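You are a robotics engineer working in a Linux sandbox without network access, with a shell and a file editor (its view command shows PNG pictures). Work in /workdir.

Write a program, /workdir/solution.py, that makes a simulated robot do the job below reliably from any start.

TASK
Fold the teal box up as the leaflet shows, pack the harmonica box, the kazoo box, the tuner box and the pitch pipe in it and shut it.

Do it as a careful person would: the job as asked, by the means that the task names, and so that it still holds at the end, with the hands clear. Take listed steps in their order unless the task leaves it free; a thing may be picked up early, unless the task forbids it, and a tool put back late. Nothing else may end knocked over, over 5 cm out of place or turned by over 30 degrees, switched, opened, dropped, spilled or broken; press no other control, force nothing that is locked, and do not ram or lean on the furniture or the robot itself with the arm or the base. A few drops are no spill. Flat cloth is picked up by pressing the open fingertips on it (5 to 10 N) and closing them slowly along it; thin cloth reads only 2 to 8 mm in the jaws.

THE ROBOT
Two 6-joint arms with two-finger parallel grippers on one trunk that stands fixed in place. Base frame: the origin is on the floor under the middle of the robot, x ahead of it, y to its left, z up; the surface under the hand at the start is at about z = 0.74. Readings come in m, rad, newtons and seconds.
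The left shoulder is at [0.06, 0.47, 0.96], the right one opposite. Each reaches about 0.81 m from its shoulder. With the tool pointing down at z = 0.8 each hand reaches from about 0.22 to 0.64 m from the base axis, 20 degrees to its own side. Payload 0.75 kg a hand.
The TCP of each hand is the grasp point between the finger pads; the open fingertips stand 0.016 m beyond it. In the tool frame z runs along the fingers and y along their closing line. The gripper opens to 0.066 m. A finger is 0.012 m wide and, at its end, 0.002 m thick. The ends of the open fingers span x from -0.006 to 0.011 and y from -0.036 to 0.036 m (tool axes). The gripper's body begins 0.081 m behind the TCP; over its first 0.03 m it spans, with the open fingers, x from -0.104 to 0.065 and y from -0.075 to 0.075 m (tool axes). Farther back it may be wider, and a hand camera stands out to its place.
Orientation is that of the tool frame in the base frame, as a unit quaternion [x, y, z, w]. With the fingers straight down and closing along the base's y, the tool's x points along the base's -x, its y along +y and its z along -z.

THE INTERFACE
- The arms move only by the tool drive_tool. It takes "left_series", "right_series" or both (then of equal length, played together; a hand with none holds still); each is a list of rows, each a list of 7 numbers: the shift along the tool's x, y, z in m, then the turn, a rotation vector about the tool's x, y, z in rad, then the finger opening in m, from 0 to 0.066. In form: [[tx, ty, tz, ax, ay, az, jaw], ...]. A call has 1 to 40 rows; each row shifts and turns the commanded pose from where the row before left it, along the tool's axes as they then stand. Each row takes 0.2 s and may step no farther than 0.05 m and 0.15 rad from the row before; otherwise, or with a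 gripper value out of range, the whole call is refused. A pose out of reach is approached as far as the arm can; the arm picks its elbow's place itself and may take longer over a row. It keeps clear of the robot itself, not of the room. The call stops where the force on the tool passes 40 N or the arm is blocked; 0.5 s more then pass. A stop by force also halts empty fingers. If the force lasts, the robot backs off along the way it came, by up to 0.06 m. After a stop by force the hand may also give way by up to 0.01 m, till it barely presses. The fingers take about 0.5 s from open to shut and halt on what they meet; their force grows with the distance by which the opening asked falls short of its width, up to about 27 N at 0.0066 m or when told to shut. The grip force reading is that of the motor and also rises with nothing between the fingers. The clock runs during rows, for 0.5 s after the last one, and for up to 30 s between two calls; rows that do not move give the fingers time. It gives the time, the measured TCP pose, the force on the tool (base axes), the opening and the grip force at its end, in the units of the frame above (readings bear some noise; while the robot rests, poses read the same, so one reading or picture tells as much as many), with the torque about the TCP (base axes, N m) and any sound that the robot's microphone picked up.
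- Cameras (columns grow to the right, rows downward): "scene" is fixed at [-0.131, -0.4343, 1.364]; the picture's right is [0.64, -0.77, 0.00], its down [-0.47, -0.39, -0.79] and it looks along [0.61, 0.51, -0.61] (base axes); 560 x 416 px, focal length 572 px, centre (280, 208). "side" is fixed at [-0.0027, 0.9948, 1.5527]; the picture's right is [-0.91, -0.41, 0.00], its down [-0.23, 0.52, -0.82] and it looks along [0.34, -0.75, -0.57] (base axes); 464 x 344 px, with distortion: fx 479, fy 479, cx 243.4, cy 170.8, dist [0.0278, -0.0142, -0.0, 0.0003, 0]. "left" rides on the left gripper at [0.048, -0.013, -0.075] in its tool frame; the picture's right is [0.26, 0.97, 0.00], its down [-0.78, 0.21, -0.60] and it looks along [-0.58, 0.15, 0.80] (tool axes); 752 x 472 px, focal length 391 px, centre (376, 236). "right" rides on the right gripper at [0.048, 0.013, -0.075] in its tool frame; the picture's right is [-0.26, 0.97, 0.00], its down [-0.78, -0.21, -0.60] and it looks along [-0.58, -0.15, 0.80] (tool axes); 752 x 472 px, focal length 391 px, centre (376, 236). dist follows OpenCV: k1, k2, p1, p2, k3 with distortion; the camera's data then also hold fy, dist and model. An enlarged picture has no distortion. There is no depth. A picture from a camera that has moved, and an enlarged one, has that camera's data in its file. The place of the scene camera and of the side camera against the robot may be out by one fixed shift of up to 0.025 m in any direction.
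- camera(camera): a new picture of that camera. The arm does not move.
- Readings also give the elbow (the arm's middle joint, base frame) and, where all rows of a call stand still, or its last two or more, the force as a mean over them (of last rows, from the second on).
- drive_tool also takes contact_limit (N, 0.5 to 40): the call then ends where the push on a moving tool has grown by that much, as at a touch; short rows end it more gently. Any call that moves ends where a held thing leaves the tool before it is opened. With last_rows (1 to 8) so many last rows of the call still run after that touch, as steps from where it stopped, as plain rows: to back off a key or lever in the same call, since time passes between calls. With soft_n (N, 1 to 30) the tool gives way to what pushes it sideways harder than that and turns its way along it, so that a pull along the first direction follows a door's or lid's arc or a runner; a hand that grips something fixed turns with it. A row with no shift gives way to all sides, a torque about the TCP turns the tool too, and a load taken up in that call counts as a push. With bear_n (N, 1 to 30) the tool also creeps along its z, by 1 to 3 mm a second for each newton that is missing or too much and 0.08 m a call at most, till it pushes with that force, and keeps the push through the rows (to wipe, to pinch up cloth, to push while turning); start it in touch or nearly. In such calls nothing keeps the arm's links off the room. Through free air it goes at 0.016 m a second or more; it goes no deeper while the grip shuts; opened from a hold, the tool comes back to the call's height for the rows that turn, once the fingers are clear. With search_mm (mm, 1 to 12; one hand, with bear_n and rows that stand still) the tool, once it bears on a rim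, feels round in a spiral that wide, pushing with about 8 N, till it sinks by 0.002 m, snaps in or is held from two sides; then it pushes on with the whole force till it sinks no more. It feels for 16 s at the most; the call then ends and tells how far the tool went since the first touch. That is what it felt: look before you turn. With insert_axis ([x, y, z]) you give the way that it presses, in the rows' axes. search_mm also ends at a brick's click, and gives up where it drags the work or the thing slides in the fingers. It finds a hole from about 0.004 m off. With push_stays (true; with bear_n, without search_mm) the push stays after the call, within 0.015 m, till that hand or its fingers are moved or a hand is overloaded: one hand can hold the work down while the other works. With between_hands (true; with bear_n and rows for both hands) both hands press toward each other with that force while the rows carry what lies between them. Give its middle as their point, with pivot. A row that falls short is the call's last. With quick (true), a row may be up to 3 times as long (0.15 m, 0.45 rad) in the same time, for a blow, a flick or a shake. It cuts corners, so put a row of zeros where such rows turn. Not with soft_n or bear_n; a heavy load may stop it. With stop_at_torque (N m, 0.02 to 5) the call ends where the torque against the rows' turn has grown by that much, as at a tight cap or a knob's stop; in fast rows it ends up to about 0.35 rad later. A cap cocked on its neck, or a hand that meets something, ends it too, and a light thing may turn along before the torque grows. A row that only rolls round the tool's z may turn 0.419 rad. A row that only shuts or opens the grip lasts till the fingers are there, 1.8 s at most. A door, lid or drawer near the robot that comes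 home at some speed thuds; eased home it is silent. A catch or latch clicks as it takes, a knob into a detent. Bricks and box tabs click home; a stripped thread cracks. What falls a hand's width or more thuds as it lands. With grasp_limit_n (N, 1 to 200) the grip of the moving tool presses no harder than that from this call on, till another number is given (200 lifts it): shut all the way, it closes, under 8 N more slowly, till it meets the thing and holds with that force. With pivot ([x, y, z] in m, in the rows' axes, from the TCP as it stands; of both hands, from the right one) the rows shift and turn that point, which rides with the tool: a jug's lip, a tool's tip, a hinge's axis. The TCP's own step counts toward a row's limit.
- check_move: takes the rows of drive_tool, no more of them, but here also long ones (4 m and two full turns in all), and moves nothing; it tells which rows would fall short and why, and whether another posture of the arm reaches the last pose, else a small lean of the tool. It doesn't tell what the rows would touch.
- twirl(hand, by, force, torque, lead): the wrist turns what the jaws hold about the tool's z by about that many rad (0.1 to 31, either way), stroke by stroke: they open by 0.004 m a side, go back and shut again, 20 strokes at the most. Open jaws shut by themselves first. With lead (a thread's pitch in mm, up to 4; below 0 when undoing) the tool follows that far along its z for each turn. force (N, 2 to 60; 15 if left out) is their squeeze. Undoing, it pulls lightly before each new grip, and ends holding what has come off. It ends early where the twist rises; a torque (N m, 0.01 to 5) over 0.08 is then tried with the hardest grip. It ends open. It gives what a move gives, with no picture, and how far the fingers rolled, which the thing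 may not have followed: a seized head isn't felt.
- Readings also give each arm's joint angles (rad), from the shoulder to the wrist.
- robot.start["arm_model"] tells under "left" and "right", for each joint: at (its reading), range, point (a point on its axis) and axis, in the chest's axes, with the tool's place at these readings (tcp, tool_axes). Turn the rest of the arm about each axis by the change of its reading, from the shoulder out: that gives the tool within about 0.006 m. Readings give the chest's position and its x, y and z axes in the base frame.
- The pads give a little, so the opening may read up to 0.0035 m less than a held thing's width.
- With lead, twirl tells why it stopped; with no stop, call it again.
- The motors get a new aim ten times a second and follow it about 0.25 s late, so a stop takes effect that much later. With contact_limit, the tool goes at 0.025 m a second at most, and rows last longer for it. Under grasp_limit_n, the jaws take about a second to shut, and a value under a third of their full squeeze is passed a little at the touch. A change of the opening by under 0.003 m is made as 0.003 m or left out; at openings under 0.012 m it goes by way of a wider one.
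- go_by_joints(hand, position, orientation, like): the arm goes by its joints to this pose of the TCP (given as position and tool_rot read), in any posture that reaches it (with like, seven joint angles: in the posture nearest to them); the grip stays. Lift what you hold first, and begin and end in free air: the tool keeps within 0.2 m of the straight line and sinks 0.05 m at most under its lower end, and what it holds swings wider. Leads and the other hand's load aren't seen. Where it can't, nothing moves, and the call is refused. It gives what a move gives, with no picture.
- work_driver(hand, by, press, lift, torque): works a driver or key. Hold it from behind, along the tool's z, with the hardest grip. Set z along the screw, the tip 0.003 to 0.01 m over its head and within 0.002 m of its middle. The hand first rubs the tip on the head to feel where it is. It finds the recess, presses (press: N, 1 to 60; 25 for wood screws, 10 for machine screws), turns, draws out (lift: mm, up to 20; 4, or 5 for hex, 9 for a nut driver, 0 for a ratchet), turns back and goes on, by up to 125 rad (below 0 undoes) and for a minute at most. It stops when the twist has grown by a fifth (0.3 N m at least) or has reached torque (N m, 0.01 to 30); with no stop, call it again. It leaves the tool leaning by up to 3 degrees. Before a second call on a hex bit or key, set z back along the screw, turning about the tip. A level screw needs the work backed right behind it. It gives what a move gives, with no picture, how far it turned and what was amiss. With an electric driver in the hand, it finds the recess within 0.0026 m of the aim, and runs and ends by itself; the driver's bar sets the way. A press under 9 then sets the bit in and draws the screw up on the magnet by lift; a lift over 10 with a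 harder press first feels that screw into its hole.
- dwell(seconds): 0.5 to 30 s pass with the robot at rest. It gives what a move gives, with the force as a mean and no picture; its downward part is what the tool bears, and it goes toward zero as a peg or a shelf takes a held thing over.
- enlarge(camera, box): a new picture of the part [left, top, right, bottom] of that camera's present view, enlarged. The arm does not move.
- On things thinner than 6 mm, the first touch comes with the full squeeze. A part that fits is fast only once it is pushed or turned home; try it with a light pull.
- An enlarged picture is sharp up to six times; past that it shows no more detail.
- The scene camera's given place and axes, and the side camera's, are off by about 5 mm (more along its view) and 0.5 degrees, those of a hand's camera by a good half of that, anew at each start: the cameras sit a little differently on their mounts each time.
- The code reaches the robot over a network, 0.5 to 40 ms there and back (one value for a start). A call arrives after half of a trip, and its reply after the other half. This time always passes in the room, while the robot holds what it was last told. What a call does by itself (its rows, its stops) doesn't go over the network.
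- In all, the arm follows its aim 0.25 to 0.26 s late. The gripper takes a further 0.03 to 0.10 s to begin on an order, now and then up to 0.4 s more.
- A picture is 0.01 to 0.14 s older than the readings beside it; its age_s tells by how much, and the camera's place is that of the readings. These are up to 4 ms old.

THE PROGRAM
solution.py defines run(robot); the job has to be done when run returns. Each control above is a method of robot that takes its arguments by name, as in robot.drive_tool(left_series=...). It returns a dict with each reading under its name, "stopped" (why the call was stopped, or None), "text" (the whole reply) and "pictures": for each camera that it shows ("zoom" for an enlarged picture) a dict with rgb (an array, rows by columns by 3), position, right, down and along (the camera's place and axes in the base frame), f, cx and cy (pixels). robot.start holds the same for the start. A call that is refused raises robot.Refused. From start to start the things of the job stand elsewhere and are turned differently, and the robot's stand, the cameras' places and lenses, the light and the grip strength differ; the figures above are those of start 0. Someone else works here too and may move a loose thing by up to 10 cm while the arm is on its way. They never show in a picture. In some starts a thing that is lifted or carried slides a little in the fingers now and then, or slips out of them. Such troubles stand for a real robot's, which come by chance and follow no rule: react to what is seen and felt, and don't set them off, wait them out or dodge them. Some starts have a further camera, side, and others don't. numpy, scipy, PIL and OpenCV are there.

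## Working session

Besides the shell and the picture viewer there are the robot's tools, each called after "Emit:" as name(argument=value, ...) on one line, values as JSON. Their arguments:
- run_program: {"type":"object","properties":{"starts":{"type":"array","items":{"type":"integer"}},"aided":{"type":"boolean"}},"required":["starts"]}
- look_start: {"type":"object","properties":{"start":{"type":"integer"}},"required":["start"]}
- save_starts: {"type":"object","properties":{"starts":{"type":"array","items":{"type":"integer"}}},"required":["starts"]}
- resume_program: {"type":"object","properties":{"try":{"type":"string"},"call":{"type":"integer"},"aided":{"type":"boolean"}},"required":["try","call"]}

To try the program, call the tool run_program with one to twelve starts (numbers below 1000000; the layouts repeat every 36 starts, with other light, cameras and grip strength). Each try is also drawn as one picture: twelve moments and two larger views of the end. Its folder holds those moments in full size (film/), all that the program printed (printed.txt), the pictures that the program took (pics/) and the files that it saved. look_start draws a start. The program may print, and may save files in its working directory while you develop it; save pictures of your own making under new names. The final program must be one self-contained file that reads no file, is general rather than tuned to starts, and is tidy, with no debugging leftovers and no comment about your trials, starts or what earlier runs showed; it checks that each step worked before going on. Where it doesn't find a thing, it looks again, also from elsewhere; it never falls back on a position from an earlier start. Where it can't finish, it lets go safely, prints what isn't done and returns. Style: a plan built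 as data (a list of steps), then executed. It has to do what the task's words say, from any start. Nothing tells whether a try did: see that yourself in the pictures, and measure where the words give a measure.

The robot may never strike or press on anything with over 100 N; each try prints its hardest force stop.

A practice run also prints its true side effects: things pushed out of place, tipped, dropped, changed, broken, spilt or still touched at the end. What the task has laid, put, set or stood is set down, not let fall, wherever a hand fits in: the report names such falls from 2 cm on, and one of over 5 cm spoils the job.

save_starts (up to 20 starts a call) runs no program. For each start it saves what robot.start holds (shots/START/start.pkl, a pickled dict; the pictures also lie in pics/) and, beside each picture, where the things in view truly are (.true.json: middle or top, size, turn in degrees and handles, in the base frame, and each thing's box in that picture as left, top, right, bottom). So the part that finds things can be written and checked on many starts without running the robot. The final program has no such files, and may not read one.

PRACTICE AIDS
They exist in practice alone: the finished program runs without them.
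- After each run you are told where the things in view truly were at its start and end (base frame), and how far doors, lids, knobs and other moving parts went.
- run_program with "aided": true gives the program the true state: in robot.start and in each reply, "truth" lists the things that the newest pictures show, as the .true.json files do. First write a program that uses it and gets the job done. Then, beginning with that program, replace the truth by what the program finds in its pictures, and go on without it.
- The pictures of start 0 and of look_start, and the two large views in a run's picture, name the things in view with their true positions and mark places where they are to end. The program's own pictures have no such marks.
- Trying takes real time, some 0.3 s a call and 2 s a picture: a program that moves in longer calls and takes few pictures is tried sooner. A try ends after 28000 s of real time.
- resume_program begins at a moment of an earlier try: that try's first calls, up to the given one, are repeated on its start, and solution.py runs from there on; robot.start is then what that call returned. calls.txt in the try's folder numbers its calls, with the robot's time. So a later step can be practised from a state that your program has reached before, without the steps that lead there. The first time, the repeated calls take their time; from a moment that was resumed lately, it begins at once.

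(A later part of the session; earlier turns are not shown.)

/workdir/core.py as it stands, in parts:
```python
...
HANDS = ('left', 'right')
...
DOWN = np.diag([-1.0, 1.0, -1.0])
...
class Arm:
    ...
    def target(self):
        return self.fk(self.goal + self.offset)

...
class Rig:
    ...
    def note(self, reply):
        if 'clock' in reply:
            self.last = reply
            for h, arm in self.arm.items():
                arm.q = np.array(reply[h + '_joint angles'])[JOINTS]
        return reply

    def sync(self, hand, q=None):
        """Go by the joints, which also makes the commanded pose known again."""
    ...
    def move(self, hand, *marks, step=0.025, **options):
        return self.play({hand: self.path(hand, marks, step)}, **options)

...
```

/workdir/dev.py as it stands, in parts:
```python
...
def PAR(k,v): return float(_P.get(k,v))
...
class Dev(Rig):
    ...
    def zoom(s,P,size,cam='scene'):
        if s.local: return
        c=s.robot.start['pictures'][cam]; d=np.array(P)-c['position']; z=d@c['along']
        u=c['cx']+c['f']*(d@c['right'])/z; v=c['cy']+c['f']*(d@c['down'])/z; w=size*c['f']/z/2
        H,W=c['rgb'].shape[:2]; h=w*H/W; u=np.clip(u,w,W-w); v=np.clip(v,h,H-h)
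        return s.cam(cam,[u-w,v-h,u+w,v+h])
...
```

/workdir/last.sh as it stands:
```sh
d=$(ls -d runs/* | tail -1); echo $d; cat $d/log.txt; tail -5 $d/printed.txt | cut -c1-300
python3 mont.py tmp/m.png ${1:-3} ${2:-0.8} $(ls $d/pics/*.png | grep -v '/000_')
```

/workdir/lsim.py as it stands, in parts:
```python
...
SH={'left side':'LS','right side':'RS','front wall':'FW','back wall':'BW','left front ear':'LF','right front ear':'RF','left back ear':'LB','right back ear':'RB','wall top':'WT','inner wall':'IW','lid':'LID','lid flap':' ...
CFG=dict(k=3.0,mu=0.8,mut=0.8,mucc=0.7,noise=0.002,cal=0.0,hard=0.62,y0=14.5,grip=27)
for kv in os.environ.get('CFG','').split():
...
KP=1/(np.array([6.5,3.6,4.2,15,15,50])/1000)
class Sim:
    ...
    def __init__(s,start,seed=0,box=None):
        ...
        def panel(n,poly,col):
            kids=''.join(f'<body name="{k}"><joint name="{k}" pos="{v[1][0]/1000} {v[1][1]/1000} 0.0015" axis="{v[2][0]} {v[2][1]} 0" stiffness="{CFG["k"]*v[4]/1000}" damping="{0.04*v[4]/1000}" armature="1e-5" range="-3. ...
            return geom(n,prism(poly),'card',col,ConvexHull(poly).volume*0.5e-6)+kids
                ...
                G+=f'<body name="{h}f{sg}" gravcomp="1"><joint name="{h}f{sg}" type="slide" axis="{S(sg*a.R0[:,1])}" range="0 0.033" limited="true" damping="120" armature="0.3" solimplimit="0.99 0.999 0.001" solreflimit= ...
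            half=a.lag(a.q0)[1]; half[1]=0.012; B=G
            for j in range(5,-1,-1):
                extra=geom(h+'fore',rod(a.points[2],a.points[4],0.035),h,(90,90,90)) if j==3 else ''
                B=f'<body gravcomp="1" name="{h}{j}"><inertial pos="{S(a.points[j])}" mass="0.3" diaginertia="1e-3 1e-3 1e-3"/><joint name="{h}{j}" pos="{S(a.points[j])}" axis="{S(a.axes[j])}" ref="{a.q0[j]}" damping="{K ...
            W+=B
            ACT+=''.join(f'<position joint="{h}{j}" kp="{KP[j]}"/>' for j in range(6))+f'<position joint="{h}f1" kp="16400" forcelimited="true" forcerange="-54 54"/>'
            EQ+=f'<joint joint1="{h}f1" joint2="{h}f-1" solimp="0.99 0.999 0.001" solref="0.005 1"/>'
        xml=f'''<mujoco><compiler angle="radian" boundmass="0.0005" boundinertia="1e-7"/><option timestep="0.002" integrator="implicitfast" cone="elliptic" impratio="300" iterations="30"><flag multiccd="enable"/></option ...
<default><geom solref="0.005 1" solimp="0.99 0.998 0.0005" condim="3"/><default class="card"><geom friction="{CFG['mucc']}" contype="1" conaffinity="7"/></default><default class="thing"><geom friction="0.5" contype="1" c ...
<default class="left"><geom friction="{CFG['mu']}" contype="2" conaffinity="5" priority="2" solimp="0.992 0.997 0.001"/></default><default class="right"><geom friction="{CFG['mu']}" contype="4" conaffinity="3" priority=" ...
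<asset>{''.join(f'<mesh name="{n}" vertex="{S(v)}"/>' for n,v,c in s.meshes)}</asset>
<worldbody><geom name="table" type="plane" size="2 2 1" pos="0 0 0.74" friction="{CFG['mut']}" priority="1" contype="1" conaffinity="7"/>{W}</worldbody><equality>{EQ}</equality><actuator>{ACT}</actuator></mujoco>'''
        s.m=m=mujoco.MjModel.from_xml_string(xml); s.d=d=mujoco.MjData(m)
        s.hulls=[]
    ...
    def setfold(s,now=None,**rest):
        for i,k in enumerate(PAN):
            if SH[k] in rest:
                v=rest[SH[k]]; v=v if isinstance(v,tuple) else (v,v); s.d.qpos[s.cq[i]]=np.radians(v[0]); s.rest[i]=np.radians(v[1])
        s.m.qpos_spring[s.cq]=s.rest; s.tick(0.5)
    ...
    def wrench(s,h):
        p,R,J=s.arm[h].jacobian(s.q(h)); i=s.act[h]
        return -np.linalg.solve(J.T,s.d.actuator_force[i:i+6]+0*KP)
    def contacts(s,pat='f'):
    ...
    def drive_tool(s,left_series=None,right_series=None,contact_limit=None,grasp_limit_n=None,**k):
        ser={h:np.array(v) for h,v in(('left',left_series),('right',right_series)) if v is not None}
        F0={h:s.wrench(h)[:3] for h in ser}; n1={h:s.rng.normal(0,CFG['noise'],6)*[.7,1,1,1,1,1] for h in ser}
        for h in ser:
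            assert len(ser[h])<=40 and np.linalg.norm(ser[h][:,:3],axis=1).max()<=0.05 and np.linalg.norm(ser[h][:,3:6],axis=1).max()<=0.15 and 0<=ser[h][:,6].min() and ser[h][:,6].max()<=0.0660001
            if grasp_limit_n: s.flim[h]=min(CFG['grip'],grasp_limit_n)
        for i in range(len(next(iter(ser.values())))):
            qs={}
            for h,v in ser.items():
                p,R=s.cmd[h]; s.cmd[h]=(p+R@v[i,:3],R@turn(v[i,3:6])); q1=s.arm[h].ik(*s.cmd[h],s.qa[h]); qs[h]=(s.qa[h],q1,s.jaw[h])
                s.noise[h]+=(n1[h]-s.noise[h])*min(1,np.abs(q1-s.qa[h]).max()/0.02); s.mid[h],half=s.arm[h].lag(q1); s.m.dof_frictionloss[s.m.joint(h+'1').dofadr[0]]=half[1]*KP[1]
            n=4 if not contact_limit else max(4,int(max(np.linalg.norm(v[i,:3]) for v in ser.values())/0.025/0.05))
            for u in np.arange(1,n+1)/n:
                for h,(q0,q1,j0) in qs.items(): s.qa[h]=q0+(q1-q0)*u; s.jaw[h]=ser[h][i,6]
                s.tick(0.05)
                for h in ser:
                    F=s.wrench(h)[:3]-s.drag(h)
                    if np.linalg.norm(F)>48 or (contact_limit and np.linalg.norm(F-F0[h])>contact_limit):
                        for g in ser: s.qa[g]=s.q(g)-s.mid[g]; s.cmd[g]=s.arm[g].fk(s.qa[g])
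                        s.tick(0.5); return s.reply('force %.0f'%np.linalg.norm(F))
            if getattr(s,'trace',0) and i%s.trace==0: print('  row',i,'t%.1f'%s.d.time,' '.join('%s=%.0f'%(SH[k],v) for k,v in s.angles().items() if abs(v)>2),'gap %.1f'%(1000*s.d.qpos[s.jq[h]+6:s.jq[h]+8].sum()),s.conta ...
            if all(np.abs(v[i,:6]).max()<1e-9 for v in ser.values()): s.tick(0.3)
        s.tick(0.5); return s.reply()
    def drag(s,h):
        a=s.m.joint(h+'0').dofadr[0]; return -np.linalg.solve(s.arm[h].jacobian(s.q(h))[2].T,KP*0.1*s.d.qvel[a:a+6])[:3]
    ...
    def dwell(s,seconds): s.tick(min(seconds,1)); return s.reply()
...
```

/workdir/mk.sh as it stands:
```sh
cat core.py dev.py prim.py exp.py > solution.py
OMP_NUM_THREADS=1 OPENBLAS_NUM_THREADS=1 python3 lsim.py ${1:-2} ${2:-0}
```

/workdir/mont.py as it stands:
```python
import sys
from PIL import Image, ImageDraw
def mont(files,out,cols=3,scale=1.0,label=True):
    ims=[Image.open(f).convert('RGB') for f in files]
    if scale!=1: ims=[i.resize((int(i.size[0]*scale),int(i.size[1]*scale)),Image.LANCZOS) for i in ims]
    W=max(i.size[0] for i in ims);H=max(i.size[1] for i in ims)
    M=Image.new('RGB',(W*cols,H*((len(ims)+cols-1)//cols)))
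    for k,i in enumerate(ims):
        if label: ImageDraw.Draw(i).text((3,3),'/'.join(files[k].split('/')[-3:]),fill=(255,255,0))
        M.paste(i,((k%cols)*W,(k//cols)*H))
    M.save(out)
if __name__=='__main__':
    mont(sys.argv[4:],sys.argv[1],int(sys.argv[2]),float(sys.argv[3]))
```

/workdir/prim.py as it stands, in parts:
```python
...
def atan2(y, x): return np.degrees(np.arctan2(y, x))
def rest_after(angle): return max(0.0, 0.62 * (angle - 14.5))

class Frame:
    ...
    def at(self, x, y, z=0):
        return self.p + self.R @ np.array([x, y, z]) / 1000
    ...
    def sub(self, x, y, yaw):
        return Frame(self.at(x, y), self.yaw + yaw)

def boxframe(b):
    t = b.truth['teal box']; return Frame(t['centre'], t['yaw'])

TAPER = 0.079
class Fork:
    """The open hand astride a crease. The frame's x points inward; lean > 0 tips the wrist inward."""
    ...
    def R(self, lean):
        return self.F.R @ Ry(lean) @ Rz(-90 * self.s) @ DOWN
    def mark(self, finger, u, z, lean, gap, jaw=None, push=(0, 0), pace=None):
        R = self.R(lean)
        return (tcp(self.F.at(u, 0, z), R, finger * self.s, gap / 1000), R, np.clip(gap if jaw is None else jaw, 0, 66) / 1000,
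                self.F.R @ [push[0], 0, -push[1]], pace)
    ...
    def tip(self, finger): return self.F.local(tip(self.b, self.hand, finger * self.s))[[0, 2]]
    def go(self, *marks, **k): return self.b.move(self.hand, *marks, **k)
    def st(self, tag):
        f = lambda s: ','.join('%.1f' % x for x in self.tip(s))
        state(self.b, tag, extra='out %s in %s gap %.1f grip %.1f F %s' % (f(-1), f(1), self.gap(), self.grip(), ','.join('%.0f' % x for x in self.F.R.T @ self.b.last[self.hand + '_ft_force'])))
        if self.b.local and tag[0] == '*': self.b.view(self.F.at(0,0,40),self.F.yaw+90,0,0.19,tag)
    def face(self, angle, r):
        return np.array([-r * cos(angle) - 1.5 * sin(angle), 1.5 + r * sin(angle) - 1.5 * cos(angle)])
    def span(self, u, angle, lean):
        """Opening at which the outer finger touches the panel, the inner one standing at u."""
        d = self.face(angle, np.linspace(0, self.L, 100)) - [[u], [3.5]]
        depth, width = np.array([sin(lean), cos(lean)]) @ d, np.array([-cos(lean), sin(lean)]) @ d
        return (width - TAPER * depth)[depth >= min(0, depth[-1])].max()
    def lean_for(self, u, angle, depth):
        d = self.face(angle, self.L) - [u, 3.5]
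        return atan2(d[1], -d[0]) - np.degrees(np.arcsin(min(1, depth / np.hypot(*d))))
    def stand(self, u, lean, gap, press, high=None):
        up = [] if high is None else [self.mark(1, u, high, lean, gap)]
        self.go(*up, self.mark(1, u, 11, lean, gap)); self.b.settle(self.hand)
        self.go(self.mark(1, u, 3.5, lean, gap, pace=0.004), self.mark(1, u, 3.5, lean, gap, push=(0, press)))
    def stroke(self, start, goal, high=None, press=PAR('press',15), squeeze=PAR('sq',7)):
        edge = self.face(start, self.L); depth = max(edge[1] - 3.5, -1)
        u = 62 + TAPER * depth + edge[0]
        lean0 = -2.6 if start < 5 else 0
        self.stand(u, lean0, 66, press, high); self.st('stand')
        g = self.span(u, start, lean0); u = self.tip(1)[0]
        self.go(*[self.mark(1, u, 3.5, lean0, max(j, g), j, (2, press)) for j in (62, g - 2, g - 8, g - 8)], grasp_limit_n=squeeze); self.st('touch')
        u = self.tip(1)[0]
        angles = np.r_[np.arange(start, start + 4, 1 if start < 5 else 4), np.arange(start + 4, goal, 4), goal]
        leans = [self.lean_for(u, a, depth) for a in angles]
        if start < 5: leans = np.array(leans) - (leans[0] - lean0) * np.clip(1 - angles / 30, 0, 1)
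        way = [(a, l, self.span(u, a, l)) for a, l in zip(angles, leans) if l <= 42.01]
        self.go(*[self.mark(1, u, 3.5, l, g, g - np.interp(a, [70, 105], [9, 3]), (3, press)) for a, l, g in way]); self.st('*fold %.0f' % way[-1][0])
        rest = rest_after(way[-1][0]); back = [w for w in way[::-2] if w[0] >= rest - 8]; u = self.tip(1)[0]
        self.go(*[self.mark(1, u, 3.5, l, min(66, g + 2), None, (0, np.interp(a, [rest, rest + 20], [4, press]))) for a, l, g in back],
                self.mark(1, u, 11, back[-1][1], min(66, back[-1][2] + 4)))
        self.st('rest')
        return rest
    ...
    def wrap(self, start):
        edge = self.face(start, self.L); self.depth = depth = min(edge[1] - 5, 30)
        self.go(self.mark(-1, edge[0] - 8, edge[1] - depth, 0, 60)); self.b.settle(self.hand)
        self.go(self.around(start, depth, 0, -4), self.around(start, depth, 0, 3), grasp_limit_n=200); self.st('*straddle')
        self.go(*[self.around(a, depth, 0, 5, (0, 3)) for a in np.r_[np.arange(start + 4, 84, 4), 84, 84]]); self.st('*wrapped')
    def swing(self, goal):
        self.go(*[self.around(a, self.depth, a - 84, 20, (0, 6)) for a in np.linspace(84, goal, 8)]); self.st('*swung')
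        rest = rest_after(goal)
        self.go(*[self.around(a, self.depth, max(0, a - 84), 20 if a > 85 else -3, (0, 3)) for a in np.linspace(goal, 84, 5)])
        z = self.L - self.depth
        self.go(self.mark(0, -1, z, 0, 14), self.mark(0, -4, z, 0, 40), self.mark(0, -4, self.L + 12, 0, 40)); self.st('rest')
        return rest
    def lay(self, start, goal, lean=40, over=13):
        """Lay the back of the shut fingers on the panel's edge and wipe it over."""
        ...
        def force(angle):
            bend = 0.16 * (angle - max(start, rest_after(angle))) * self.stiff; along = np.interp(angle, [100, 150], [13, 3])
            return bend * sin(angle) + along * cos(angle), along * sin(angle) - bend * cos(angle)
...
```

```bash
cd /workdir && python3 - <<'EOF'
l=open('/workdir/lsim.py').read()
l=l.replace('damping="{0.04*v[4]/1000}" armature="1e-5"','damping="{0.12*v[4]/1000}" armature="{3e-3*v[4]/1000}"')
l=l.replace('priority="2" solimp="0.992 0.997 0.001"','priority="2" solimp="0.9 0.98 0.001"').replace('solimp="0.99 0.998 0.0005"','solimp="0.9 0.99 0.0005"')
l=l.replace("s.m=m=mujoco.MjModel.from_xml_string(xml); s.d=d=mujoco.MjData(m)","s.m=m=mujoco.MjModel.from_xml_string(xml); s.d=d=mujoco.MjData(m); m.dof_armature[:6]=[.15,.15,.15,1e-3,1e-3,1e-3]; m.dof_damping[:6]=[.5,.5,.5,3e-3,3e-3,3e-3]; mujoco.mj_setConst(m,d)")
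l=l.replace('<flag multiccd="enable"/>','')
open('/workdir/lsim.py','w').write(l)
EOF
cat > exp.py <<'EOF'
def run(robot):
    b=Dev(robot)
    for h in HANDS: b.sync(h)
    A=lambda:Fork(b,'left',boxframe(b).sub(-96.5,0,0),1)
    now=lambda:b.truth['teal box left side']['now']
    A().stroke(0,40,high=70)
    A().stroke(now(),155)
    A().stroke(now(),155)
    a=A(); a.wrap(now())
    a.swing(126)
    for goal in (140,155,165):
        A().lay(now(),goal)
    b.zoom(boxframe(b).at(-96,0,30),0.3)
    b.note(robot.dwell(seconds=30)); A().st('30s')
    b.move('left',([0.35,0.2,0.95],DOWN,0.066))
EOF
sh mk.sh | grep -v -e stand -e touch
```

```text
#7 *fold 40 box 398,105,19  LS=41 out -37.1,32.3 in 8.9,4.0 gap 53.9 grip 7.0 F -13,23,27
#8 rest box 398,105,19  LS=16 out -55.1,14.2 in 6.1,9.6 gap 61.4 grip 0.0 F 5,-20,-10
#13 *fold 68 box 399,106,18  LS=64 out -28.1,35.7 in 10.0,4.2 gap 49.5 grip 6.7 F -18,23,25
#14 rest box 399,106,18  LS=32 out -53.6,19.9 in 8.7,10.2 gap 63.0 grip 0.0 F 6,-20,-10
#18 *fold 96 box 399,105,18  LS=93 out -12.9,31.0 in 17.1,4.2 gap 40.2 grip 0.2 F -20,26,26
#19 rest box 399,105,18  LS=49 out -42.3,23.0 in 17.5,12.0 gap 60.8 grip 0.0 F 6,-20,-10
#22 *straddle box 402,107,19  LS=52 out -24.0,6.6 in 2.0,6.8 gap 26.0 grip 3.6 F 7,-20,-5
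#23 *wrapped box 396,107,18 tilt2 LS=84 RS=2 RW=2 out -3.3,16.9 in -1.0,16.9 gap 2.3 grip 27.0 F -1,-1,-8
#24 *swung box 404,111,19 tilt1 LS=126 RS=1 RW=1 out 10.5,11.4 in 12.2,9.8 gap 2.4 grip 27.0 F -16,24,14
#26 rest box 406,108,20  LS=69 out -22.7,61.2 in 17.3,61.3 gap 40.0 grip 0.0 F 1,-2,-10
#28 *on box 406,108,20  LS=69 out -28.9,42.6 in -29.0,42.6 gap -0.0 grip 27.0 F -13,17,22
#29 *laid box 406,108,20  LS=139 LF=-1 LB=-1 out 25.6,30.7 in 25.5,30.7 gap -0.0 grip 27.0 F -18,27,24
#30 *rest box 409,108,20  LS=77 out -22.4,70.9 in -22.4,71.0 gap -0.0 grip 27.0 F 7,-14,-9
#32 *on box 409,108,20  LS=76 out -23.8,44.2 in -23.8,44.2 gap -0.0 grip 27.0 F -13,20,24
STOP force 48
#33 *laid box 409,108,20  LS=137 out 23.0,32.0 in 23.0,32.0 gap -0.0 grip 27.0 F 2,-1,3
STOP force 49
#34 *rest box 409,108,20  LS=138 LF=-1 LB=-1 out 23.6,31.3 in 23.6,31.3 gap -0.0 grip 27.0 F 1,-1,3
STOP force 49
#37 *on box 440,121,22  LS=70 out 8.6,44.6 in 8.6,44.7 gap -0.1 grip 27.0 F -7,10,27
STOP force 48
#38 *laid box 440,121,22  LS=79 out 7.3,44.7 in 7.2,44.7 gap -0.0 grip 27.0 F -1,2,1
STOP force 51
#39 *rest box 440,121,22  LS=84 out 13.3,45.0 in 13.3,45.0 gap -0.0 grip 27.0 F 1,-2,-1
#40 30s box 440,121,22  LS=84 out -21.2,45.0 in -21.2,45.0 gap -0.0 grip 27.0 F 1,-2,-1
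sim 78s real 27s
```

```bash
cd /workdir && python3 - <<'EOF'
l=open('/workdir/lsim.py').read()
l=l.replace("""        return -np.linalg.solve(J.T,s.d.actuator_force[i:i+6]+0*KP)""","""        a=s.m.joint(h+'0').dofadr[0]; tau=s.d.actuator_force[i:i+6]-KP*0.1*s.d.qvel[a:a+6]; Jw=J[:3,:3]+np.cross(J[3:,:3].T,-0.2*R[:,2]).T
        F=-np.linalg.solve(Jw.T,tau[:3]); return np.r_[F,-np.linalg.solve(J[3:,3:].T,tau[3:])+np.cross(-0.2*R[:,2],F)*0]""")
l=l.replace("F=s.wrench(h)[:3]-s.drag(h)","F=s.wrench(h)[:3]").replace("np.linalg.norm(F)>48","np.linalg.norm(F)>40")
open('/workdir/lsim.py','w').write(l)
p=open('/workdir/prim.py').read()
p=p.replace("[100, 150], [13, 3]","[100, 150], [10, 2]")
open('/workdir/prim.py','w').write(p)
EOF
sh mk.sh | grep -v -e stand -e touch
```

```text
#7 *fold 40 box 398,105,19  LS=41 out -37.1,32.3 in 8.9,4.0 gap 53.9 grip 7.0 F -14,25,25
#8 rest box 398,105,19  LS=16 out -55.1,14.2 in 6.1,9.6 gap 61.4 grip 0.0 F 5,-21,-9
#13 *fold 68 box 399,106,18  LS=64 out -28.1,35.7 in 10.0,4.2 gap 49.5 grip 6.7 F -19,26,23
#14 rest box 399,106,18  LS=32 out -53.6,19.9 in 8.7,10.2 gap 63.0 grip 0.0 F 6,-21,-9
#18 *fold 96 box 399,105,18  LS=93 out -12.9,31.0 in 17.1,4.2 gap 40.2 grip 0.2 F -22,30,24
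#19 rest box 399,105,18  LS=49 out -42.3,23.0 in 17.5,12.0 gap 60.8 grip 0.0 F 7,-21,-9
#22 *straddle box 402,107,19  LS=52 out -24.0,6.6 in 2.0,6.8 gap 26.0 grip 3.6 F 7,-19,-5
#23 *wrapped box 396,107,18 tilt2 LS=84 RS=2 RW=2 out -3.3,16.9 in -1.0,16.9 gap 2.3 grip 27.0 F -0,-1,-8
#24 *swung box 404,111,19 tilt1 LS=126 RS=1 RW=1 out 10.5,11.4 in 12.2,9.8 gap 2.4 grip 27.0 F -15,24,14
#26 rest box 406,108,20  LS=69 out -22.7,61.2 in 17.3,61.3 gap 40.0 grip 0.0 F 1,-2,-9
#28 *on box 406,108,20  LS=69 out -28.9,42.6 in -28.9,42.7 gap -0.0 grip 27.0 F -13,20,17
#29 *laid box 406,108,20  LS=139 LF=-1 LB=-1 out 25.7,30.7 in 25.6,30.7 gap -0.0 grip 27.0 F -20,29,21
STOP force 41
#30 *rest box 406,108,20  LS=133 out 21.7,34.7 in 21.6,34.8 gap -0.0 grip 27.0 F 1,-0,2
STOP force 40
STOP force 40
#33 *on box 440,122,22  LS=77 out 17.7,47.9 in 17.7,47.9 gap -0.0 grip 27.0 F -0,1,-0
STOP force 43
#34 *laid box 440,122,22  LS=75 out 16.2,46.7 in 16.2,46.7 gap -0.0 grip 27.0 F -2,3,1
STOP force 44
#35 *rest box 440,122,22  LS=75 out 16.7,46.8 in 16.7,46.9 gap -0.0 grip 27.0 F 2,-2,-1
#39 *on box 440,122,22  LS=77 out -23.9,44.0 in -23.9,44.0 gap -0.0 grip 27.0 F -7,8,17
STOP force 40
#40 *laid box 440,122,22  LS=119 out 11.0,40.3 in 10.9,40.3 gap -0.0 grip 27.0 F -2,2,-1
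STOP force 45
#41 *rest box 440,122,22  LS=111 out 4.5,43.4 in 4.5,43.4 gap -0.0 grip 27.0 F 1,-5,-1
#42 30s box 441,122,22  LS=110 out 3.7,43.5 in 3.7,43.5 gap -0.0 grip 27.0 F 1,-5,-0
sim 73s real 18s
```

Emit:
run_program(starts=[2], aided=true)

```text
start 2: the program crashed; ended at 96 s after 92 calls; force stops 0; side effects: kit box left side is still touched; picture: runs/021_start2/film.png
truly, at the start (base frame, m): teal box middle [0.399, 0.106, 0.741], turned 19.0 degrees; harmonica box middle [0.383, -0.19, 0.759], turned -88.0 degrees; teal box inside top [0.398, 0.107, 0.743], turned 19.0 degrees; kazoo box middle [0.456, -0.186, 0.759], turned -85.0 degrees; tuner box middle [0.309, -0.195, 0.759], turned -91.0 degrees; pitch pipe middle [0.533, -0.181, 0.757], turned -86.0 degrees; goods board middle [0.423, -0.188, 0.744], turned -86.0 degrees; teal box left side middle [0.285, 0.066, 0.741], turned to 0.0 degrees (shut 90.0, open 0.0); teal box left front ear middle [0.318, -0.031, 0.741], turned to -0.0 degrees (shut 90.0, open 0.0); teal box left back ear middle [0.252, 0.161, 0.741], turned to 0.0 degrees (shut 90.0, open 0.0); teal box inner wall middle [0.449, -0.041, 0.741], turned to -0.0 degrees (shut 90.0, open 0.0); teal box front wall middle [0.432, 0.01, 0.741], turned to -0.0 degrees (shut 90.0, open 0.0); teal box wall top middle [0.441, -0.016, 0.741], turned to -0.0 degrees (shut 90.0, open 0.0); teal box back wall middle [0.366, 0.201, 0.741], turned to -0.0 degrees (shut 90.0, open 0.0); teal box left lid wing middle [0.229, 0.258, 0.741], turned to 0.0 degrees (shut 90.0, open 0.0); teal box lid middle [0.334, 0.291, 0.741], turned to 0.0 degrees (shut 90.0, open 0.0)
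truly, at the end (base frame, m): teal box middle [0.538, 0.152, 0.741], turned 16.0 degrees; harmonica box middle [0.383, -0.19, 0.759], turned -88.0 degrees; teal box inside top [0.538, 0.154, 0.743], turned 16.0 degrees; kazoo box middle [0.456, -0.186, 0.759], turned -85.0 degrees; tuner box middle [0.309, -0.195, 0.759], turned -91.0 degrees; pitch pipe middle [0.533, -0.181, 0.757], turned -86.0 degrees; teal box left side middle [0.427, 0.12, 0.755], turned to 34.3 degrees (shut 90.0, open 0.0); teal box left back ear middle [0.399, 0.216, 0.755], turned to 0.0 degrees (shut 90.0, open 0.0); teal box left front ear middle [0.455, 0.021, 0.755], turned to -0.0 degrees (shut 90.0, open 0.0); teal box back wall middle [0.51, 0.249, 0.741], turned to 0.0 degrees (shut 90.0, open 0.0); teal box front wall middle [0.567, 0.055, 0.742], turned to 0.2 degrees (shut 90.0, open 0.0); teal box wall top middle [0.574, 0.029, 0.742], turned to -0.0 degrees (shut 90.0, open 0.0); teal box left lid wing middle [0.377, 0.313, 0.742], turned to 0.1 degrees (shut 90.0, open 0.0); teal box inner wall middle [0.582, 0.003, 0.742], turned to -0.0 degrees (shut 90.0, open 0.0); teal box lid middle [0.484, 0.341, 0.742], turned to -0.0 degrees (shut 90.0, open 0.0); teal box right side middle [0.654, 0.186, 0.742], turned to 0.5 degrees (shut 90.0, open 0.0)
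truly, parts that move: teal box left side turns from 90 (shut) to 0 (open) degrees: 0 at the start, 0 to 129.4 on the way, 34.3 at the end; teal box left front ear turns from 90 (shut) to 0 (open) degrees: -0 at the start, -0 to -0 on the way, -0 at the end; teal box left back ear turns from 90 (shut) to 0 (open) degrees: 0 at the start, 0 to 0 on the way, 0 at the end; teal box inner wall turns from 90 (shut) to 0 (open) degrees: -0 at the start, -0 to -0 on the way, -0 at the end; teal box front wall turns from 90 (shut) to 0 (open) degrees: -0 at the start, -0 to 0.3 on the way, 0.2 at the end; teal box wall top turns from 90 (shut) to 0 (open) degrees: -0 at the start, -0 to -0 on the way, -0 at the end; teal box back wall turns from 90 (shut) to 0 (open) degrees: -0 at the start, -0.6 to 0.1 on the way, 0 at the end; teal box left lid wing turns from 90 (shut) to 0 (open) degrees: 0 at the start, 0 to 0.1 on the way, 0.1 at the end
Traceback (most recent call last):
  File "solution.py", line 370, in run
    A().lay(now(),goal)
    ~~~~~~~^^^^^^^^^^^^
  File "solution.py", line 354, in lay
    self.go(*[on(a, 0, force(a)) for a in np.linspace(start, goal, 16)]); self.st('*laid')
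    ~~~~~~~^^^^^^^^^^^^^^^^^^^^^^^^^^^^^^^^^^^^^^^^^^^^^^^^^^^^^^^^^^^^^
  File "solution.py", line 288, in go
    def go(self, *marks, **k): return self.b.move(self.hand, *marks, **k)
                                      ~~~~~~~~~~~^^^^^^^^^^^^^^^^^^^^^^^^
  File "solution.py", line 186, in move
    return self.play({hand: self.path(hand, marks, step)}, **options)
                            ~~~~~~~~~^^^^^^^^^^^^^^^^^^^
  File "solution.py", line 161, in path
    q = arm.ik(p0 + (p - p0) * u, turn(w * u) @ R0, q + arm.offset) - arm.offset
        ~~~~~~^^^^^^^^^^^^^^^^^^^^^^^^^^^^^^^^^^^^^^^^^^^^^^^^^^^^^
  File "solution.py", line 95, in ik
    raise Unreachable('%s arm: joint at its end %s' % (self.name, q))
<run_path>.Unreachable: left arm: joint at its end [ 0.55467405  1.18936127  0.59990412  0.51425605  1.82985398 -0.72691755]
```

```bash
cd /workdir && sh last.sh
```

```text
runs/021_start2
#8 stand box 399,106,19   out -52.2,0.2 in 13.5,3.1 gap 65.8 grip 0.0 F -1,7,23
#9 touch box 396,103,19   out -51.4,0.5 in 10.0,3.3 gap 61.5 grip 6.4 F -5,12,24
#10 *fold 40 box 396,103,19  LS=5 out -32.3,28.5 in 10.3,3.3 gap 49.5 grip 0.1 F -6,11,20
#11 rest box 396,103,19  LS=5 out -53.0,15.9 in 9.1,11.3 gap 62.2 grip 0.0 F 2,-11,-8
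#17 stand box 396,103,19  LS=5 out -50.9,3.1 in 15.1,3.4 gap 66.0 grip 0.1 F -1,5,16
#18 touch box 396,103,19  LS=5 out -47.4,3.0 in 14.6,3.4 gap 62.0 grip 7.0 F -1,-2,17
#19 *fold 57 box 396,103,19  LS=58 out -26.8,39.5 in 14.7,4.0 gap 54.5 grip 4.8 F -8,16,25
#20 rest box 397,104,19  LS=25 out -48.6,30.5 in 14.6,13.2 gap 65.5 grip 0.0 F 3,-12,-8
#23 stand box 397,104,19  LS=25 out -46.0,2.8 in 19.3,3.2 gap 65.3 grip 0.0 F -0,-3,23
#24 touch box 397,104,19  LS=25 out -42.1,2.6 in 19.6,3.0 gap 61.7 grip 5.6 F -3,4,22
#25 *fold 81 box 397,103,19  LS=85 out -15.8,32.5 in 19.7,3.8 gap 45.7 grip 6.4 F -8,13,23
#26 rest box 398,103,19  LS=41 out -42.6,21.7 in 20.7,9.2 gap 64.5 grip 0.0 F 3,-9,-7
#29 *straddle box 399,103,19  LS=45 out -30.6,6.4 in -1.1,6.5 gap 29.5 grip 1.6 F 3,-16,-6
#30 *wrapped box 399,104,18 tilt2 LS=77 RS=1 out -6.1,19.4 in 0.2,19.4 gap 6.3 grip 2.9 F 0,-1,-7
#31 *swung box 401,106,18  LS=129 RS=1 out 10.6,12.1 in 12.1,10.8 gap 2.0 grip 22.3 F -8,14,5
#33 rest box 396,105,19  LS=67 RS=1 out -24.2,62.0 in 15.3,62.2 gap 39.5 grip 0.0 F 1,-2,-6
#36 *on box 407,109,20  LS=54 RS=1 out -30.7,33.3 in -30.7,33.3 gap 0.0 grip 18.1 F -2,2,6
#37 *laid box 467,135,21  LS=28 RS=1 out 26.0,20.6 in 26.0,20.6 gap 0.0 grip 16.7 F -10,14,7
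#38 *rest box 467,135,21  LS=50 RS=1? out -23.4,73.6 in -23.4,73.6 gap 0.0 grip 17.5 F 6,-15,-7
#42 *on box 474,137,21  LS=44 RS=1 out -40.7,27.6 in -40.7,27.6 gap 0.0 grip 17.6 F -2,1,6
#43 *laid box 538,152,16  LS=11 out 12.7,5.5 in 12.7,5.5 gap 0.0 grip 17.5 F -17,19,8
#44 *rest box 538,152,16  LS=35 out -15.8,72.2 in -15.8,72.2 gap 0.0 grip 17.4 F 4,-7,-7
#47 *on box 538,152,16  LS=34 out -51.3,21.9 in -51.3,21.9 gap 0.0 grip 17.0 F -14,13,10
    q = arm.ik(p0 + (p - p0) * u, turn(w * u) @ R0, q + arm.offset) - arm.offset
        ~~~~~~^^^^^^^^^^^^^^^^^^^^^^^^^^^^^^^^^^^^^^^^^^^^^^^^^^^^^
  File "solution.py", line 95, in ik
    raise Unreachable('%s arm: joint at its end %s' % (self.name, q))
<run_path>.Unreachable: left arm: joint at its end [ 0.55467405  1.18936127  0.59990412  0.51425605  1.82985398 -0.72691755]Traceback (most recent call last):
  File "/workdir/mont.py", line 13, in <module>
    mont(sys.argv[4:],sys.argv[1],int(sys.argv[2]),float(sys.argv[3]))
    ~~~~^^^^^^^^^^^^^^^^^^^^^^^^^^^^^^^^^^^^^^^^^^^^^^^^^^^^^^^^^^^^^^
  File "/workdir/mont.py", line 6, in mont
    W=max(i.size[0] for i in ims);H=max(i.size[1] for i in ims)
ValueError: max() iterable argument is empty
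```

```bash
cd /workdir && sed -n '/^def drag/,/^def run/p' runs/018_start2/solution.py; head -12 runs/017_start2/log.txt; sed -n '/^def drag/,/^def run/p' runs/017_start2/solution.py;  head -12 runs/019_start2/log.txt
```

```text
def drag(b, goal, force=3):
    B = boxframe(b)
    a = Pinch(b, 'left', B.sub(0, 40, 0), 1)
    a.go(a.inner(33, 60, 0, 66), a.inner(33, 14, 0, 66)); b.settle('left')
    a.go(a.inner(33, 3.5, 0, 66), (None, None, None, [0, 0, -force]), step=0.004); a.st('press')
    for k in (0.25, 0.5, 0.75, 1):
        a.F = Frame(B.p + (goal.p - B.p) * k, B.yaw + (goal.yaw - B.yaw) * k).sub(0, 40, 0)
        a.go(a.inner(33, 3.5, 0, 66), step=0.008); a.st('drag')
    a.go((None, None, None, [0, 0, 0]), a.inner(33, 70, 0, 66)); a.st('off')
def run(robot):
#5 hold box 399,106,19  WT=1  tip 55.7 -110.8 8.4 F 0 -2 23
#7 down box 399,106,19  WT=1  tip -149.7 46.0 0.4 F 2 -4 29
      pivot [-84.3  45.8   4.3] gap 65.5 grip 0.1 tq 1.09
#11 close box 399,106,19  WT=1  tip -143.7 45.7 0.7 F 1 1 17
      pivot [-84.3  45.7   3. ] gap 59.5 grip 9.2 tq -0.28
#13 slow box 399,106,19  LS=7 WT=1  tip -143.4 46.5 6.2 F -3 2 22
      pivot [-84.5  46.5   2.5] gap 59.0 grip 9.2 tq -0.95
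#14 roll -12 box 399,106,19  LS=17 WT=1  tip -141.7 46.2 14.6 F -9 10 24
      pivot [-84.5  46.3   2.6] gap 58.5 grip 8.2 tq -1.00
#15 roll -25 box 399,106,19  LS=33 WT=1  tip -136.1 46.8 26.6 F -7 10 24
      pivot [-84.4  46.9   3. ] gap 56.8 grip 8.1 tq -0.86
#16 roll -35 box 399,106,19  LS=11 WT=1  tip -123.5 47.0 28.8 F -6 6 20
#8 down box 399,106,19   out -52.9,1.2 in 12.8,5.3 gap 65.8 grip 0.0 F 1,-1,30 tq 1.05
#12 close box 398,105,19   out -48.9,1.0 in 11.7,3.6 gap 60.7 grip 9.0 F 2,-2,24 tq -0.52
#13 slow box 398,105,19  LS=8 out -48.7,6.8 in 11.7,3.1 gap 60.5 grip 8.3 F -4,11,25 tq -0.99
#15 stroke1 box 398,105,19  LS=30 out -41.7,24.7 in 12.8,3.5 gap 58.5 grip 8.5 F -6,11,26 tq -0.90
#16 rest box 398,106,19  LS=10 out -53.2,3.5 in 12.8,4.0 gap 66.0 grip 0.1 F 1,-10,6 tq -0.15
#17 touch box 398,106,19  LS=10 out -48.2,2.5 in 11.7,3.2 gap 60.0 grip 6.1 F -3,4,10 tq -0.33
#18 roll box 398,106,19  LS=25 out -45.9,15.3 in 11.6,3.8 gap 58.7 grip 8.5 F -5,11,24 tq -0.92
#19 roll box 398,106,19  LS=40 out -40.1,25.4 in 12.4,3.2 gap 57.0 grip 8.3 F -5,13,26 tq -0.85
#21 roll box 398,106,19  LS=52 out -34.2,32.9 in 6.9,3.5 gap 50.5 grip 7.5 F -10,20,30 tq -0.33
#23 rest box 401,106,19  LS=24 out -52.9,27.4 in 10.8,10.2 gap 66.0 grip 0.0 F 5,-15,-7 tq 0.20
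#25 astride box 401,106,19  LS=24 out -54.4,2.3 in 11.5,5.8 gap 66.0 grip 0.1 F 1,-9,-8 tq 0.01
#26 wrap box 401,106,19  LS=24 out -46.3,3.7 in 3.6,6.3 gap 50.0 grip 0.2 F 2,-10,-7 tq 0.11
```

```bash
cd /workdir
python3 - <<'EOF'
l=open('/workdir/lsim.py').read()
l=l.replace("mu=0.8,mut=0.8,mucc=0.7","mu=1.0,mut=0.35,mucc=0.35").replace("hard=0.62,y0=14.5,grip=27","hard=0.68,y0=14.5,grip=22")
l=l.replace("F=-np.linalg.solve(Jw.T,tau[:3]);","F=-np.linalg.solve(Jw.T,tau[:3])*[.6,.6,1];").replace('<geom friction="0.5" contype','<geom friction="0.35" contype')
open('/workdir/lsim.py','w').write(l)
p=open('/workdir/prim.py').read()
p=p.replace("0.62 * (angle - 14.5)","0.595 * (angle - 14.5)")
i=p.index("    def stroke(")
p=p[:i]+'''    def stroke(self, start, goal, high=None, press=PAR('press',15)):
        edge = self.face(start, self.L); depth = max(edge[1] - 3.5, -1)
        u = min(1.05 * self.L, 62 + TAPER * depth + edge[0])
        lean0 = np.interp(start, [2, 12], [-2.6, 0])
        self.stand(u, lean0, 66, press, high); self.st('stand')
        u = self.tip(1)[0]
        if start < 36:
            g = self.span(u, start, lean0)
            self.go(*[self.mark(1, u, 3.5, lean0, max(j, g), j, (2, press)) for j in (62, g - 2, g - 8, g - 8)], grasp_limit_n=np.interp(start, [3, 12], [10, 7])); self.st('touch')
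            self.F = self.F.sub(self.tip(1)[0] - u, 0, 0)
            angles = np.r_[np.arange(start, start + 4, 1 if start < 5 else 4), np.arange(start + 4, goal, 4), goal]
            leans = np.array([self.lean_for(u, a, depth) for a in angles])
            leans -= (leans[0] - lean0) * np.clip(1 - (angles - start) / 30, 0, 1)
            way = [(a, l, self.span(u, a, l)) for a, l in zip(angles, leans) if l <= 42.01]
            self.go(*[self.mark(1, u, 3.5, l, g, g - 9, (3, press)) for a, l, g in way])
        else:
            way = []
            for a in np.linspace(start, min(goal, np.interp(u / self.L, [0.6, 1.0], [120, 168])), 24):
                lean = max([0] + [l for l in range(43) if self.span(u, a, l) <= 64 and l <= self.lean_for(u, a, 13)])
                way.append((a, lean, min(66, self.span(u, a, lean))))
            self.go(*[self.mark(1, u, 3.5, l, g, g - np.interp(a, [90, 150], [1.5, 3]), (2, press + np.interp(a, [110, 150], [0, 4]))) for a, l, g in way], grasp_limit_n=200)
        self.st('*fold %.0f' % way[-1][0])
        rest = rest_after(way[-1][0]); back = [w for w in way[::-2] if w[0] >= rest - 8]; u = self.tip(1)[0]
        self.go(*[self.mark(1, u, 3.5, l, min(66, g + 2), None, (0, np.interp(a, [rest, rest + 20], [4, press]))) for a, l, g in back],
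                self.mark(1, u, 11, back[-1][1], min(66, back[-1][2] + 4)))
        self.st('rest')
        return rest
'''
open('/workdir/prim.py','w').write(p)
EOF
cat > exp.py <<'EOF'
def run(robot):
    b=Dev(robot)
    for h in HANDS: b.sync(h)
    A=lambda:Fork(b,'left',boxframe(b).sub(-96.5,0,0),1)
    now=lambda:b.truth['teal box left side']['now']
    A().stroke(0,33,high=70)
    for k in range(7):
        A().stroke(now(),165)
        if now()>86: break
    b.move('left',(b.arm['left'].target()[0]+[0,0,0.06],None,0.066))
    b.move('left',([0.35,0.2,0.95],DOWN,0.066))
    b.zoom(boxframe(b).at(-96,0,30),0.3)
    b.note(robot.dwell(seconds=30)); A().st('30s')
EOF
sh mk.sh | grep -v -e stand -e touch
```

```text
#7 *fold 33 box 394,103,18  LS=33 out -40.3,27.3 in 12.0,3.8 gap 57.3 grip 10.0 F -7,14,25
#8 rest box 394,104,18  LS=11 out -55.1,10.4 in 9.3,9.6 gap 64.4 grip 0.0 F 3,-12,-9
#13 *fold 63 box 394,104,18  LS=63 out -27.0,38.3 in 13.2,4.2 gap 52.6 grip 7.3 F -10,15,24
#14 rest box 395,104,18  LS=29 out -50.9,20.0 in 12.1,10.1 gap 63.8 grip 0.0 F 4,-12,-9
#18 *fold 89 box 408,108,18  LS=74 out -13.6,30.9 in 17.6,4.2 gap 41.1 grip 5.5 F -11,16,23
#19 rest box 410,109,18  LS=45 out -43.4,20.6 in 18.0,12.0 gap 62.0 grip 0.0 F 4,-12,-9
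STOP force 40
#25 *fold 120 box 433,116,18  LS=62 out -5.9,35.5 in 22.4,9.0 gap 38.7 grip 12.6 F -1,2,-0
#26 rest box 433,115,18  LS=45 out -41.1,25.9 in 23.0,10.4 gap 66.0 grip 0.0 F 5,-13,-9
STOP force 40
#29 *fold 121 box 453,122,18  LS=63 out -9.9,34.3 in 21.2,5.3 gap 42.5 grip 7.7 F 1,-1,1
#30 rest box 454,122,18  LS=45 out -39.4,37.3 in 21.5,11.7 gap 66.0 grip 0.0 F 7,-13,-9
STOP force 40
#33 *fold 121 box 476,129,18  LS=45 out -12.2,39.1 in 25.1,4.9 gap 50.6 grip 0.0 F -0,0,-0
#34 rest box 479,130,19  LS=45 out -33.9,35.8 in 27.0,10.4 gap 66.0 grip 0.0 F 8,-15,-9
STOP force 40
#37 *fold 122 box 500,137,19  LS=45 out -11.7,38.8 in 25.9,5.0 gap 50.5 grip 0.0 F 0,-0,-1
STOP force 41
#38 rest box 500,137,19  LS=42 out -0.1,24.0 in 21.5,4.4 gap 29.1 grip 0.0 F -1,1,1
sim 83s real 18sTraceback (most recent call last):
  File "../solution.py", line 186, in move
    return self.play({hand: self.path(hand, marks, step)}, **options)
                            ~~~~~~~~~^^^^^^^^^^^^^^^^^^^
  File "../solution.py", line 161, in path
    q = arm.ik(p0 + (p - p0) * u, turn(w * u) @ R0, q + arm.offset) - arm.offset
        ~~~~~~^^^^^^^^^^^^^^^^^^^^^^^^^^^^^^^^^^^^^^^^^^^^^^^^^^^^^
  File "../solution.py", line 95, in ik
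    raise Unreachable('%s arm: joint at its end %s' % (self.name, q))
<run_path>.Unreachable: left arm: joint at its end [ 0.56858923  1.19752303  0.688342    0.56258797  1.73403926 -0.71053257]
```

```bash
cd /workdir && cat > exp.py <<'EOF'
def run(robot):
    b=Dev(robot)
    for h in HANDS: b.sync(h)
    robot.setfold(LS=PAR('a',45))
    A=lambda:Fork(b,'left',boxframe(b).sub(-96.5,0,0),1)
    now=lambda:b.truth['teal box left side']['now']
    robot.trace=2
    A().stroke(now(),165,high=90)
EOF
sh mk.sh | grep -e table -e '#' | cut -c1-150 | head -22;  PAR="a=29" sh mk.sh | grep -e table -e '#' | cut -c1-150 | head -16
```

```text
  row 2 t7.1 LS=45 gap 65.9 table/leftf-1=13.8,1.0
  row 4 t7.5 LS=45 gap 65.9 table/leftf-1=18.3,0.4
  row 0 t8.2 LS=45 gap 62.7 table=7.7,2.7 table/leftf-1=13.1,4.7 base/leftf1=7.3,1.5
  row 2 t8.6 LS=45 gap 52.2 table=23.7,4.2 base/leftf1=23.2,3.8
  row 0 t10.2 LS=45 gap 52.6 table=19.2,5.2 table/leftf-1=4.3,3.4 base/leftf1=18.7,2.2
  row 2 t10.6 LS=45 gap 52.6 table=19.0,4.2 base/leftf1=18.5,15.4
  row 4 t11.0 LS=45 gap 52.5 table=20.7,3.7 base/leftf1=20.1,1.9
  row 6 t11.4 LS=45 gap 52.3 table=14.5,2.0 base/leftf1=14.0,1.2
  row 8 t11.8 LS=45 gap 52.1 table=14.5,3.4 base/leftf1=14.1,1.2
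  row 10 t12.2 LS=48 gap 52.0 table=14.5,2.6 base/leftf1=14.6,1.2 LS/leftf-1=0.7,0.7
  row 12 t12.6 LS=56 gap 49.9 table=14.3,3.5 base/leftf1=10.8,3.7 LS/leftf-1=5.4,1.6
  row 14 t13.0 LS=64 gap 48.9 table=14.3,3.0 base/leftf1=14.8,2.2 LS/leftf-1=2.2,2.2
  row 16 t13.4 LS=69 gap 48.8 table=15.1,3.6 base/leftf1=15.3,2.8 LS/leftf-1=2.8,2.8
  row 0 t14.1 LS=45 gap 56.3 table=20.6,4.2 base/leftf1=20.1,2.7
  row 2 t14.5 LS=45 gap 56.7 table=16.3,3.0 base/leftf1=15.8,4.3
  row 4 t14.9 LS=45 gap 57.2 table=12.4,3.6 base/leftf1=12.0,4.3
  row 6 t15.3 LS=45 gap 60.6 table=8.5,2.7 base/leftf1=8.2,5.2
  row 8 t15.7 LS=45 gap 60.8 table=5.1,1.8 base/leftf1=4.7,3.3
#5 stand box 398,106,18  LS=45 out -53.9,0.5 in 11.9,3.5 gap 65.8 grip 0.0 F 0,2,25
#6 touch box 394,103,18  LS=45 out -45.9,0.6 in 6.3,3.2 gap 52.3 grip 0.0 F -3,5,25
#7 *fold 52 box 394,103,18  LS=70 out -25.4,35.5 in 12.0,4.2 gap 48.9 grip 0.0 F -9,15,24
#8 rest box 393,103,18  LS=45 out -51.3,24.5 in 7.7,10.0 gap 60.8 grip 0.0 F 4,-13,-9
  row 2 t7.1 LS=29 gap 65.9 table/leftf-1=13.8,1.0
  row 4 t7.5 LS=29 gap 65.9 table/leftf-1=18.3,0.4
  row 0 t8.2 LS=29 gap 62.7 table=8.1,2.6 table/leftf-1=13.0,4.5 base/leftf1=7.7,1.7
  row 2 t8.6 LS=29 gap 52.2 table=25.1,6.2 base/leftf1=24.5,4.1
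  row 0 t10.2 LS=29 gap 52.6 table=19.2,4.9 table/leftf-1=3.5,3.0 base/leftf1=18.7,2.0
  row 2 t10.6 LS=29 gap 52.6 table=18.9,3.7 base/leftf1=18.4,15.5
  row 4 t11.0 LS=30 gap 52.6 table=18.8,6.1 base/leftf1=18.6,1.4
  row 6 t11.4 LS=35 gap 52.5 table=14.6,1.3 base/leftf1=14.9,1.2 LS/leftf-1=0.8,0.8
  row 8 t11.8 LS=42 gap 52.4 table=14.6,1.4 base/leftf1=15.5,1.2 LS/leftf-1=1.5,1.5
  row 10 t12.2 LS=47 gap 52.3 table=14.9,1.6 base/leftf1=16.0,1.7 LS/leftf-1=2.2,2.2
  row 12 t12.6 LS=55 gap 50.3 table=14.5,3.7 base/leftf1=12.0,5.7 LS/leftf-1=7.2,1.0
  row 14 t13.0 LS=63 gap 49.2 table=14.5,3.8 base/leftf1=15.9,4.2 LS/leftf-1=4.0,4.0
  row 16 t13.4 LS=68 gap 49.1 table=15.4,2.9 base/leftf1=16.0,4.7 LS/leftf-1=4.3,4.3
  row 0 t14.1 LS=32 gap 56.3 table=20.0,4.6 base/leftf1=19.5,2.3
  row 2 t14.5 LS=32 gap 56.7 table=16.4,2.7 base/leftf1=15.9,4.7
  row 4 t14.9 LS=32 gap 57.2 table=12.5,3.6 base/leftf1=12.0,4.4
```

```bash
cd /workdir && sed -i "s/robot.setfold(LS=PAR('a',45))/robot.setfold(LS=PAR('a',45)); b.note(robot.dwell(seconds=1))/" exp.py
sh mk.sh | grep -e table -e '#' | cut -c1-150 | head -18;  PAR="a=29" sh mk.sh | grep -e table -e '#' | cut -c1-150 | head -13
```

```text
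  row 16 t6.3 LS=29 LW=2 gap 66.0 table=0.7,0.2 LS/leftf-1=0.8,0.8
  row 2 t8.1 LS=43 gap 65.9 table=7.1,2.1 base/leftf1=6.7,1.7
  row 4 t8.5 LS=43 gap 65.9 table=16.3,2.9 base/leftf1=15.8,1.2
  row 0 t9.2 LS=43 gap 61.9 table=15.7,4.3 base/leftf1=15.3,12.6
  row 2 t9.6 LS=43 gap 61.6 table=15.8,3.9 base/leftf1=15.4,4.9
  row 4 t10.1 LS=43 gap 61.4 table=15.1,4.8 base/leftf1=14.6,2.7
  row 6 t10.5 LS=45 gap 61.2 table=16.5,4.4 base/leftf1=16.5,5.7 LS/leftf-1=0.9,0.9
  row 8 t10.9 LS=48 gap 61.1 table=17.0,3.7 base/leftf1=16.7,1.8 LS/leftf-1=0.7,0.7
  row 10 t11.3 LS=53 gap 58.6 table=15.9,5.6 base/leftf1=10.8,4.4 LS/leftf-1=7.7,4.0
  row 12 t11.7 LS=54 gap 54.1 table=15.7,5.2 base/leftf1=11.6,3.8 LS/leftf-1=6.6,4.4
  row 14 t12.1 LS=55 gap 51.2 table=17.0,4.8 base/leftf1=10.5,3.1 LS/leftf-1=9.0,1.1
  row 16 t12.5 LS=49 gap 46.3 table=17.2,5.1 base/leftf1=1.0,1.0 LS/leftf1=8.1,7.0 LS/leftf-1=8.4,1.5
  row 18 t12.9 LS=49 gap 45.6 table=18.7,6.3 LS/leftf1=10.3,9.2 LS/leftf-1=26.7,3.6
  row 20 t13.3 LS=50 gap 44.6 table=20.2,7.1 LS/leftf1=12.2,12.2 LS/leftf-1=30.4,8.6
  row 0 t14.3 LS=52 gap 35.0 table=26.5,5.7 LS/leftf1=24.8,8.2 LS/leftf-1=29.2,3.3
  row 2 t14.7 LS=51 gap 35.0 table=40.2,11.1 LS/leftf1=34.6,17.1 LS/leftf-1=34.4,8.9
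  row 4 t15.1 LS=16 BW=3 LW=4 gap 40.7 table=16.1,5.6 LS/leftf1=15.4,4.7
  row 6 t15.5 LS=16 BW=4 LW=4 gap 50.2 table=21.1,5.2 LS/leftf1=20.4,4.5
  row 2 t8.1 LS=29 gap 66.0 table=6.1,1.3 base/leftf1=5.6,0.6
  row 4 t8.5 LS=29 gap 66.0 table=16.2,3.0 base/leftf1=15.7,1.1
  row 0 t9.2 LS=29 gap 61.9 table=16.4,3.4 base/leftf1=15.9,1.1
  row 2 t9.6 LS=29 gap 60.2 table=25.8,4.1 base/leftf1=20.9,6.1 LS/leftf-1=7.8,5.2
  row 0 t11.2 LS=29 gap 60.1 table=24.1,5.6 base/leftf1=19.2,5.5 LS/leftf-1=8.1,5.2
  row 2 t11.6 LS=33 gap 59.4 table=16.6,3.3 base/leftf1=11.6,7.0 LS/leftf-1=8.2,5.6
  row 4 t12.3 LS=40 gap 58.2 table=16.9,3.9 base/leftf1=11.8,7.5 LS/leftf-1=8.8,5.3
  row 6 t12.7 LS=48 gap 56.5 table=17.2,4.1 base/leftf1=11.8,7.8 LS/leftf-1=9.6,5.1
  row 8 t13.1 LS=57 gap 54.5 table=17.1,4.1 base/leftf1=11.2,7.7 LS/leftf-1=10.3,5.5
  row 10 t13.5 LS=65 gap 52.2 table=17.5,3.9 base/leftf1=10.7,7.6 LS/leftf-1=11.0,4.9
  row 12 t13.9 LS=73 gap 49.6 table=16.4,5.4 base/leftf1=8.8,8.8 LS/leftf-1=11.2,7.4
  row 14 t14.3 LS=81 gap 46.7 table=17.4,3.5 base/leftf1=7.4,7.4 LS/leftf-1=12.1,7.2
  row 0 t15.2 LS=78 gap 48.6 table=17.3,3.2 base/leftf1=17.6,7.6 LS/leftf-1=4.1,4.1
```

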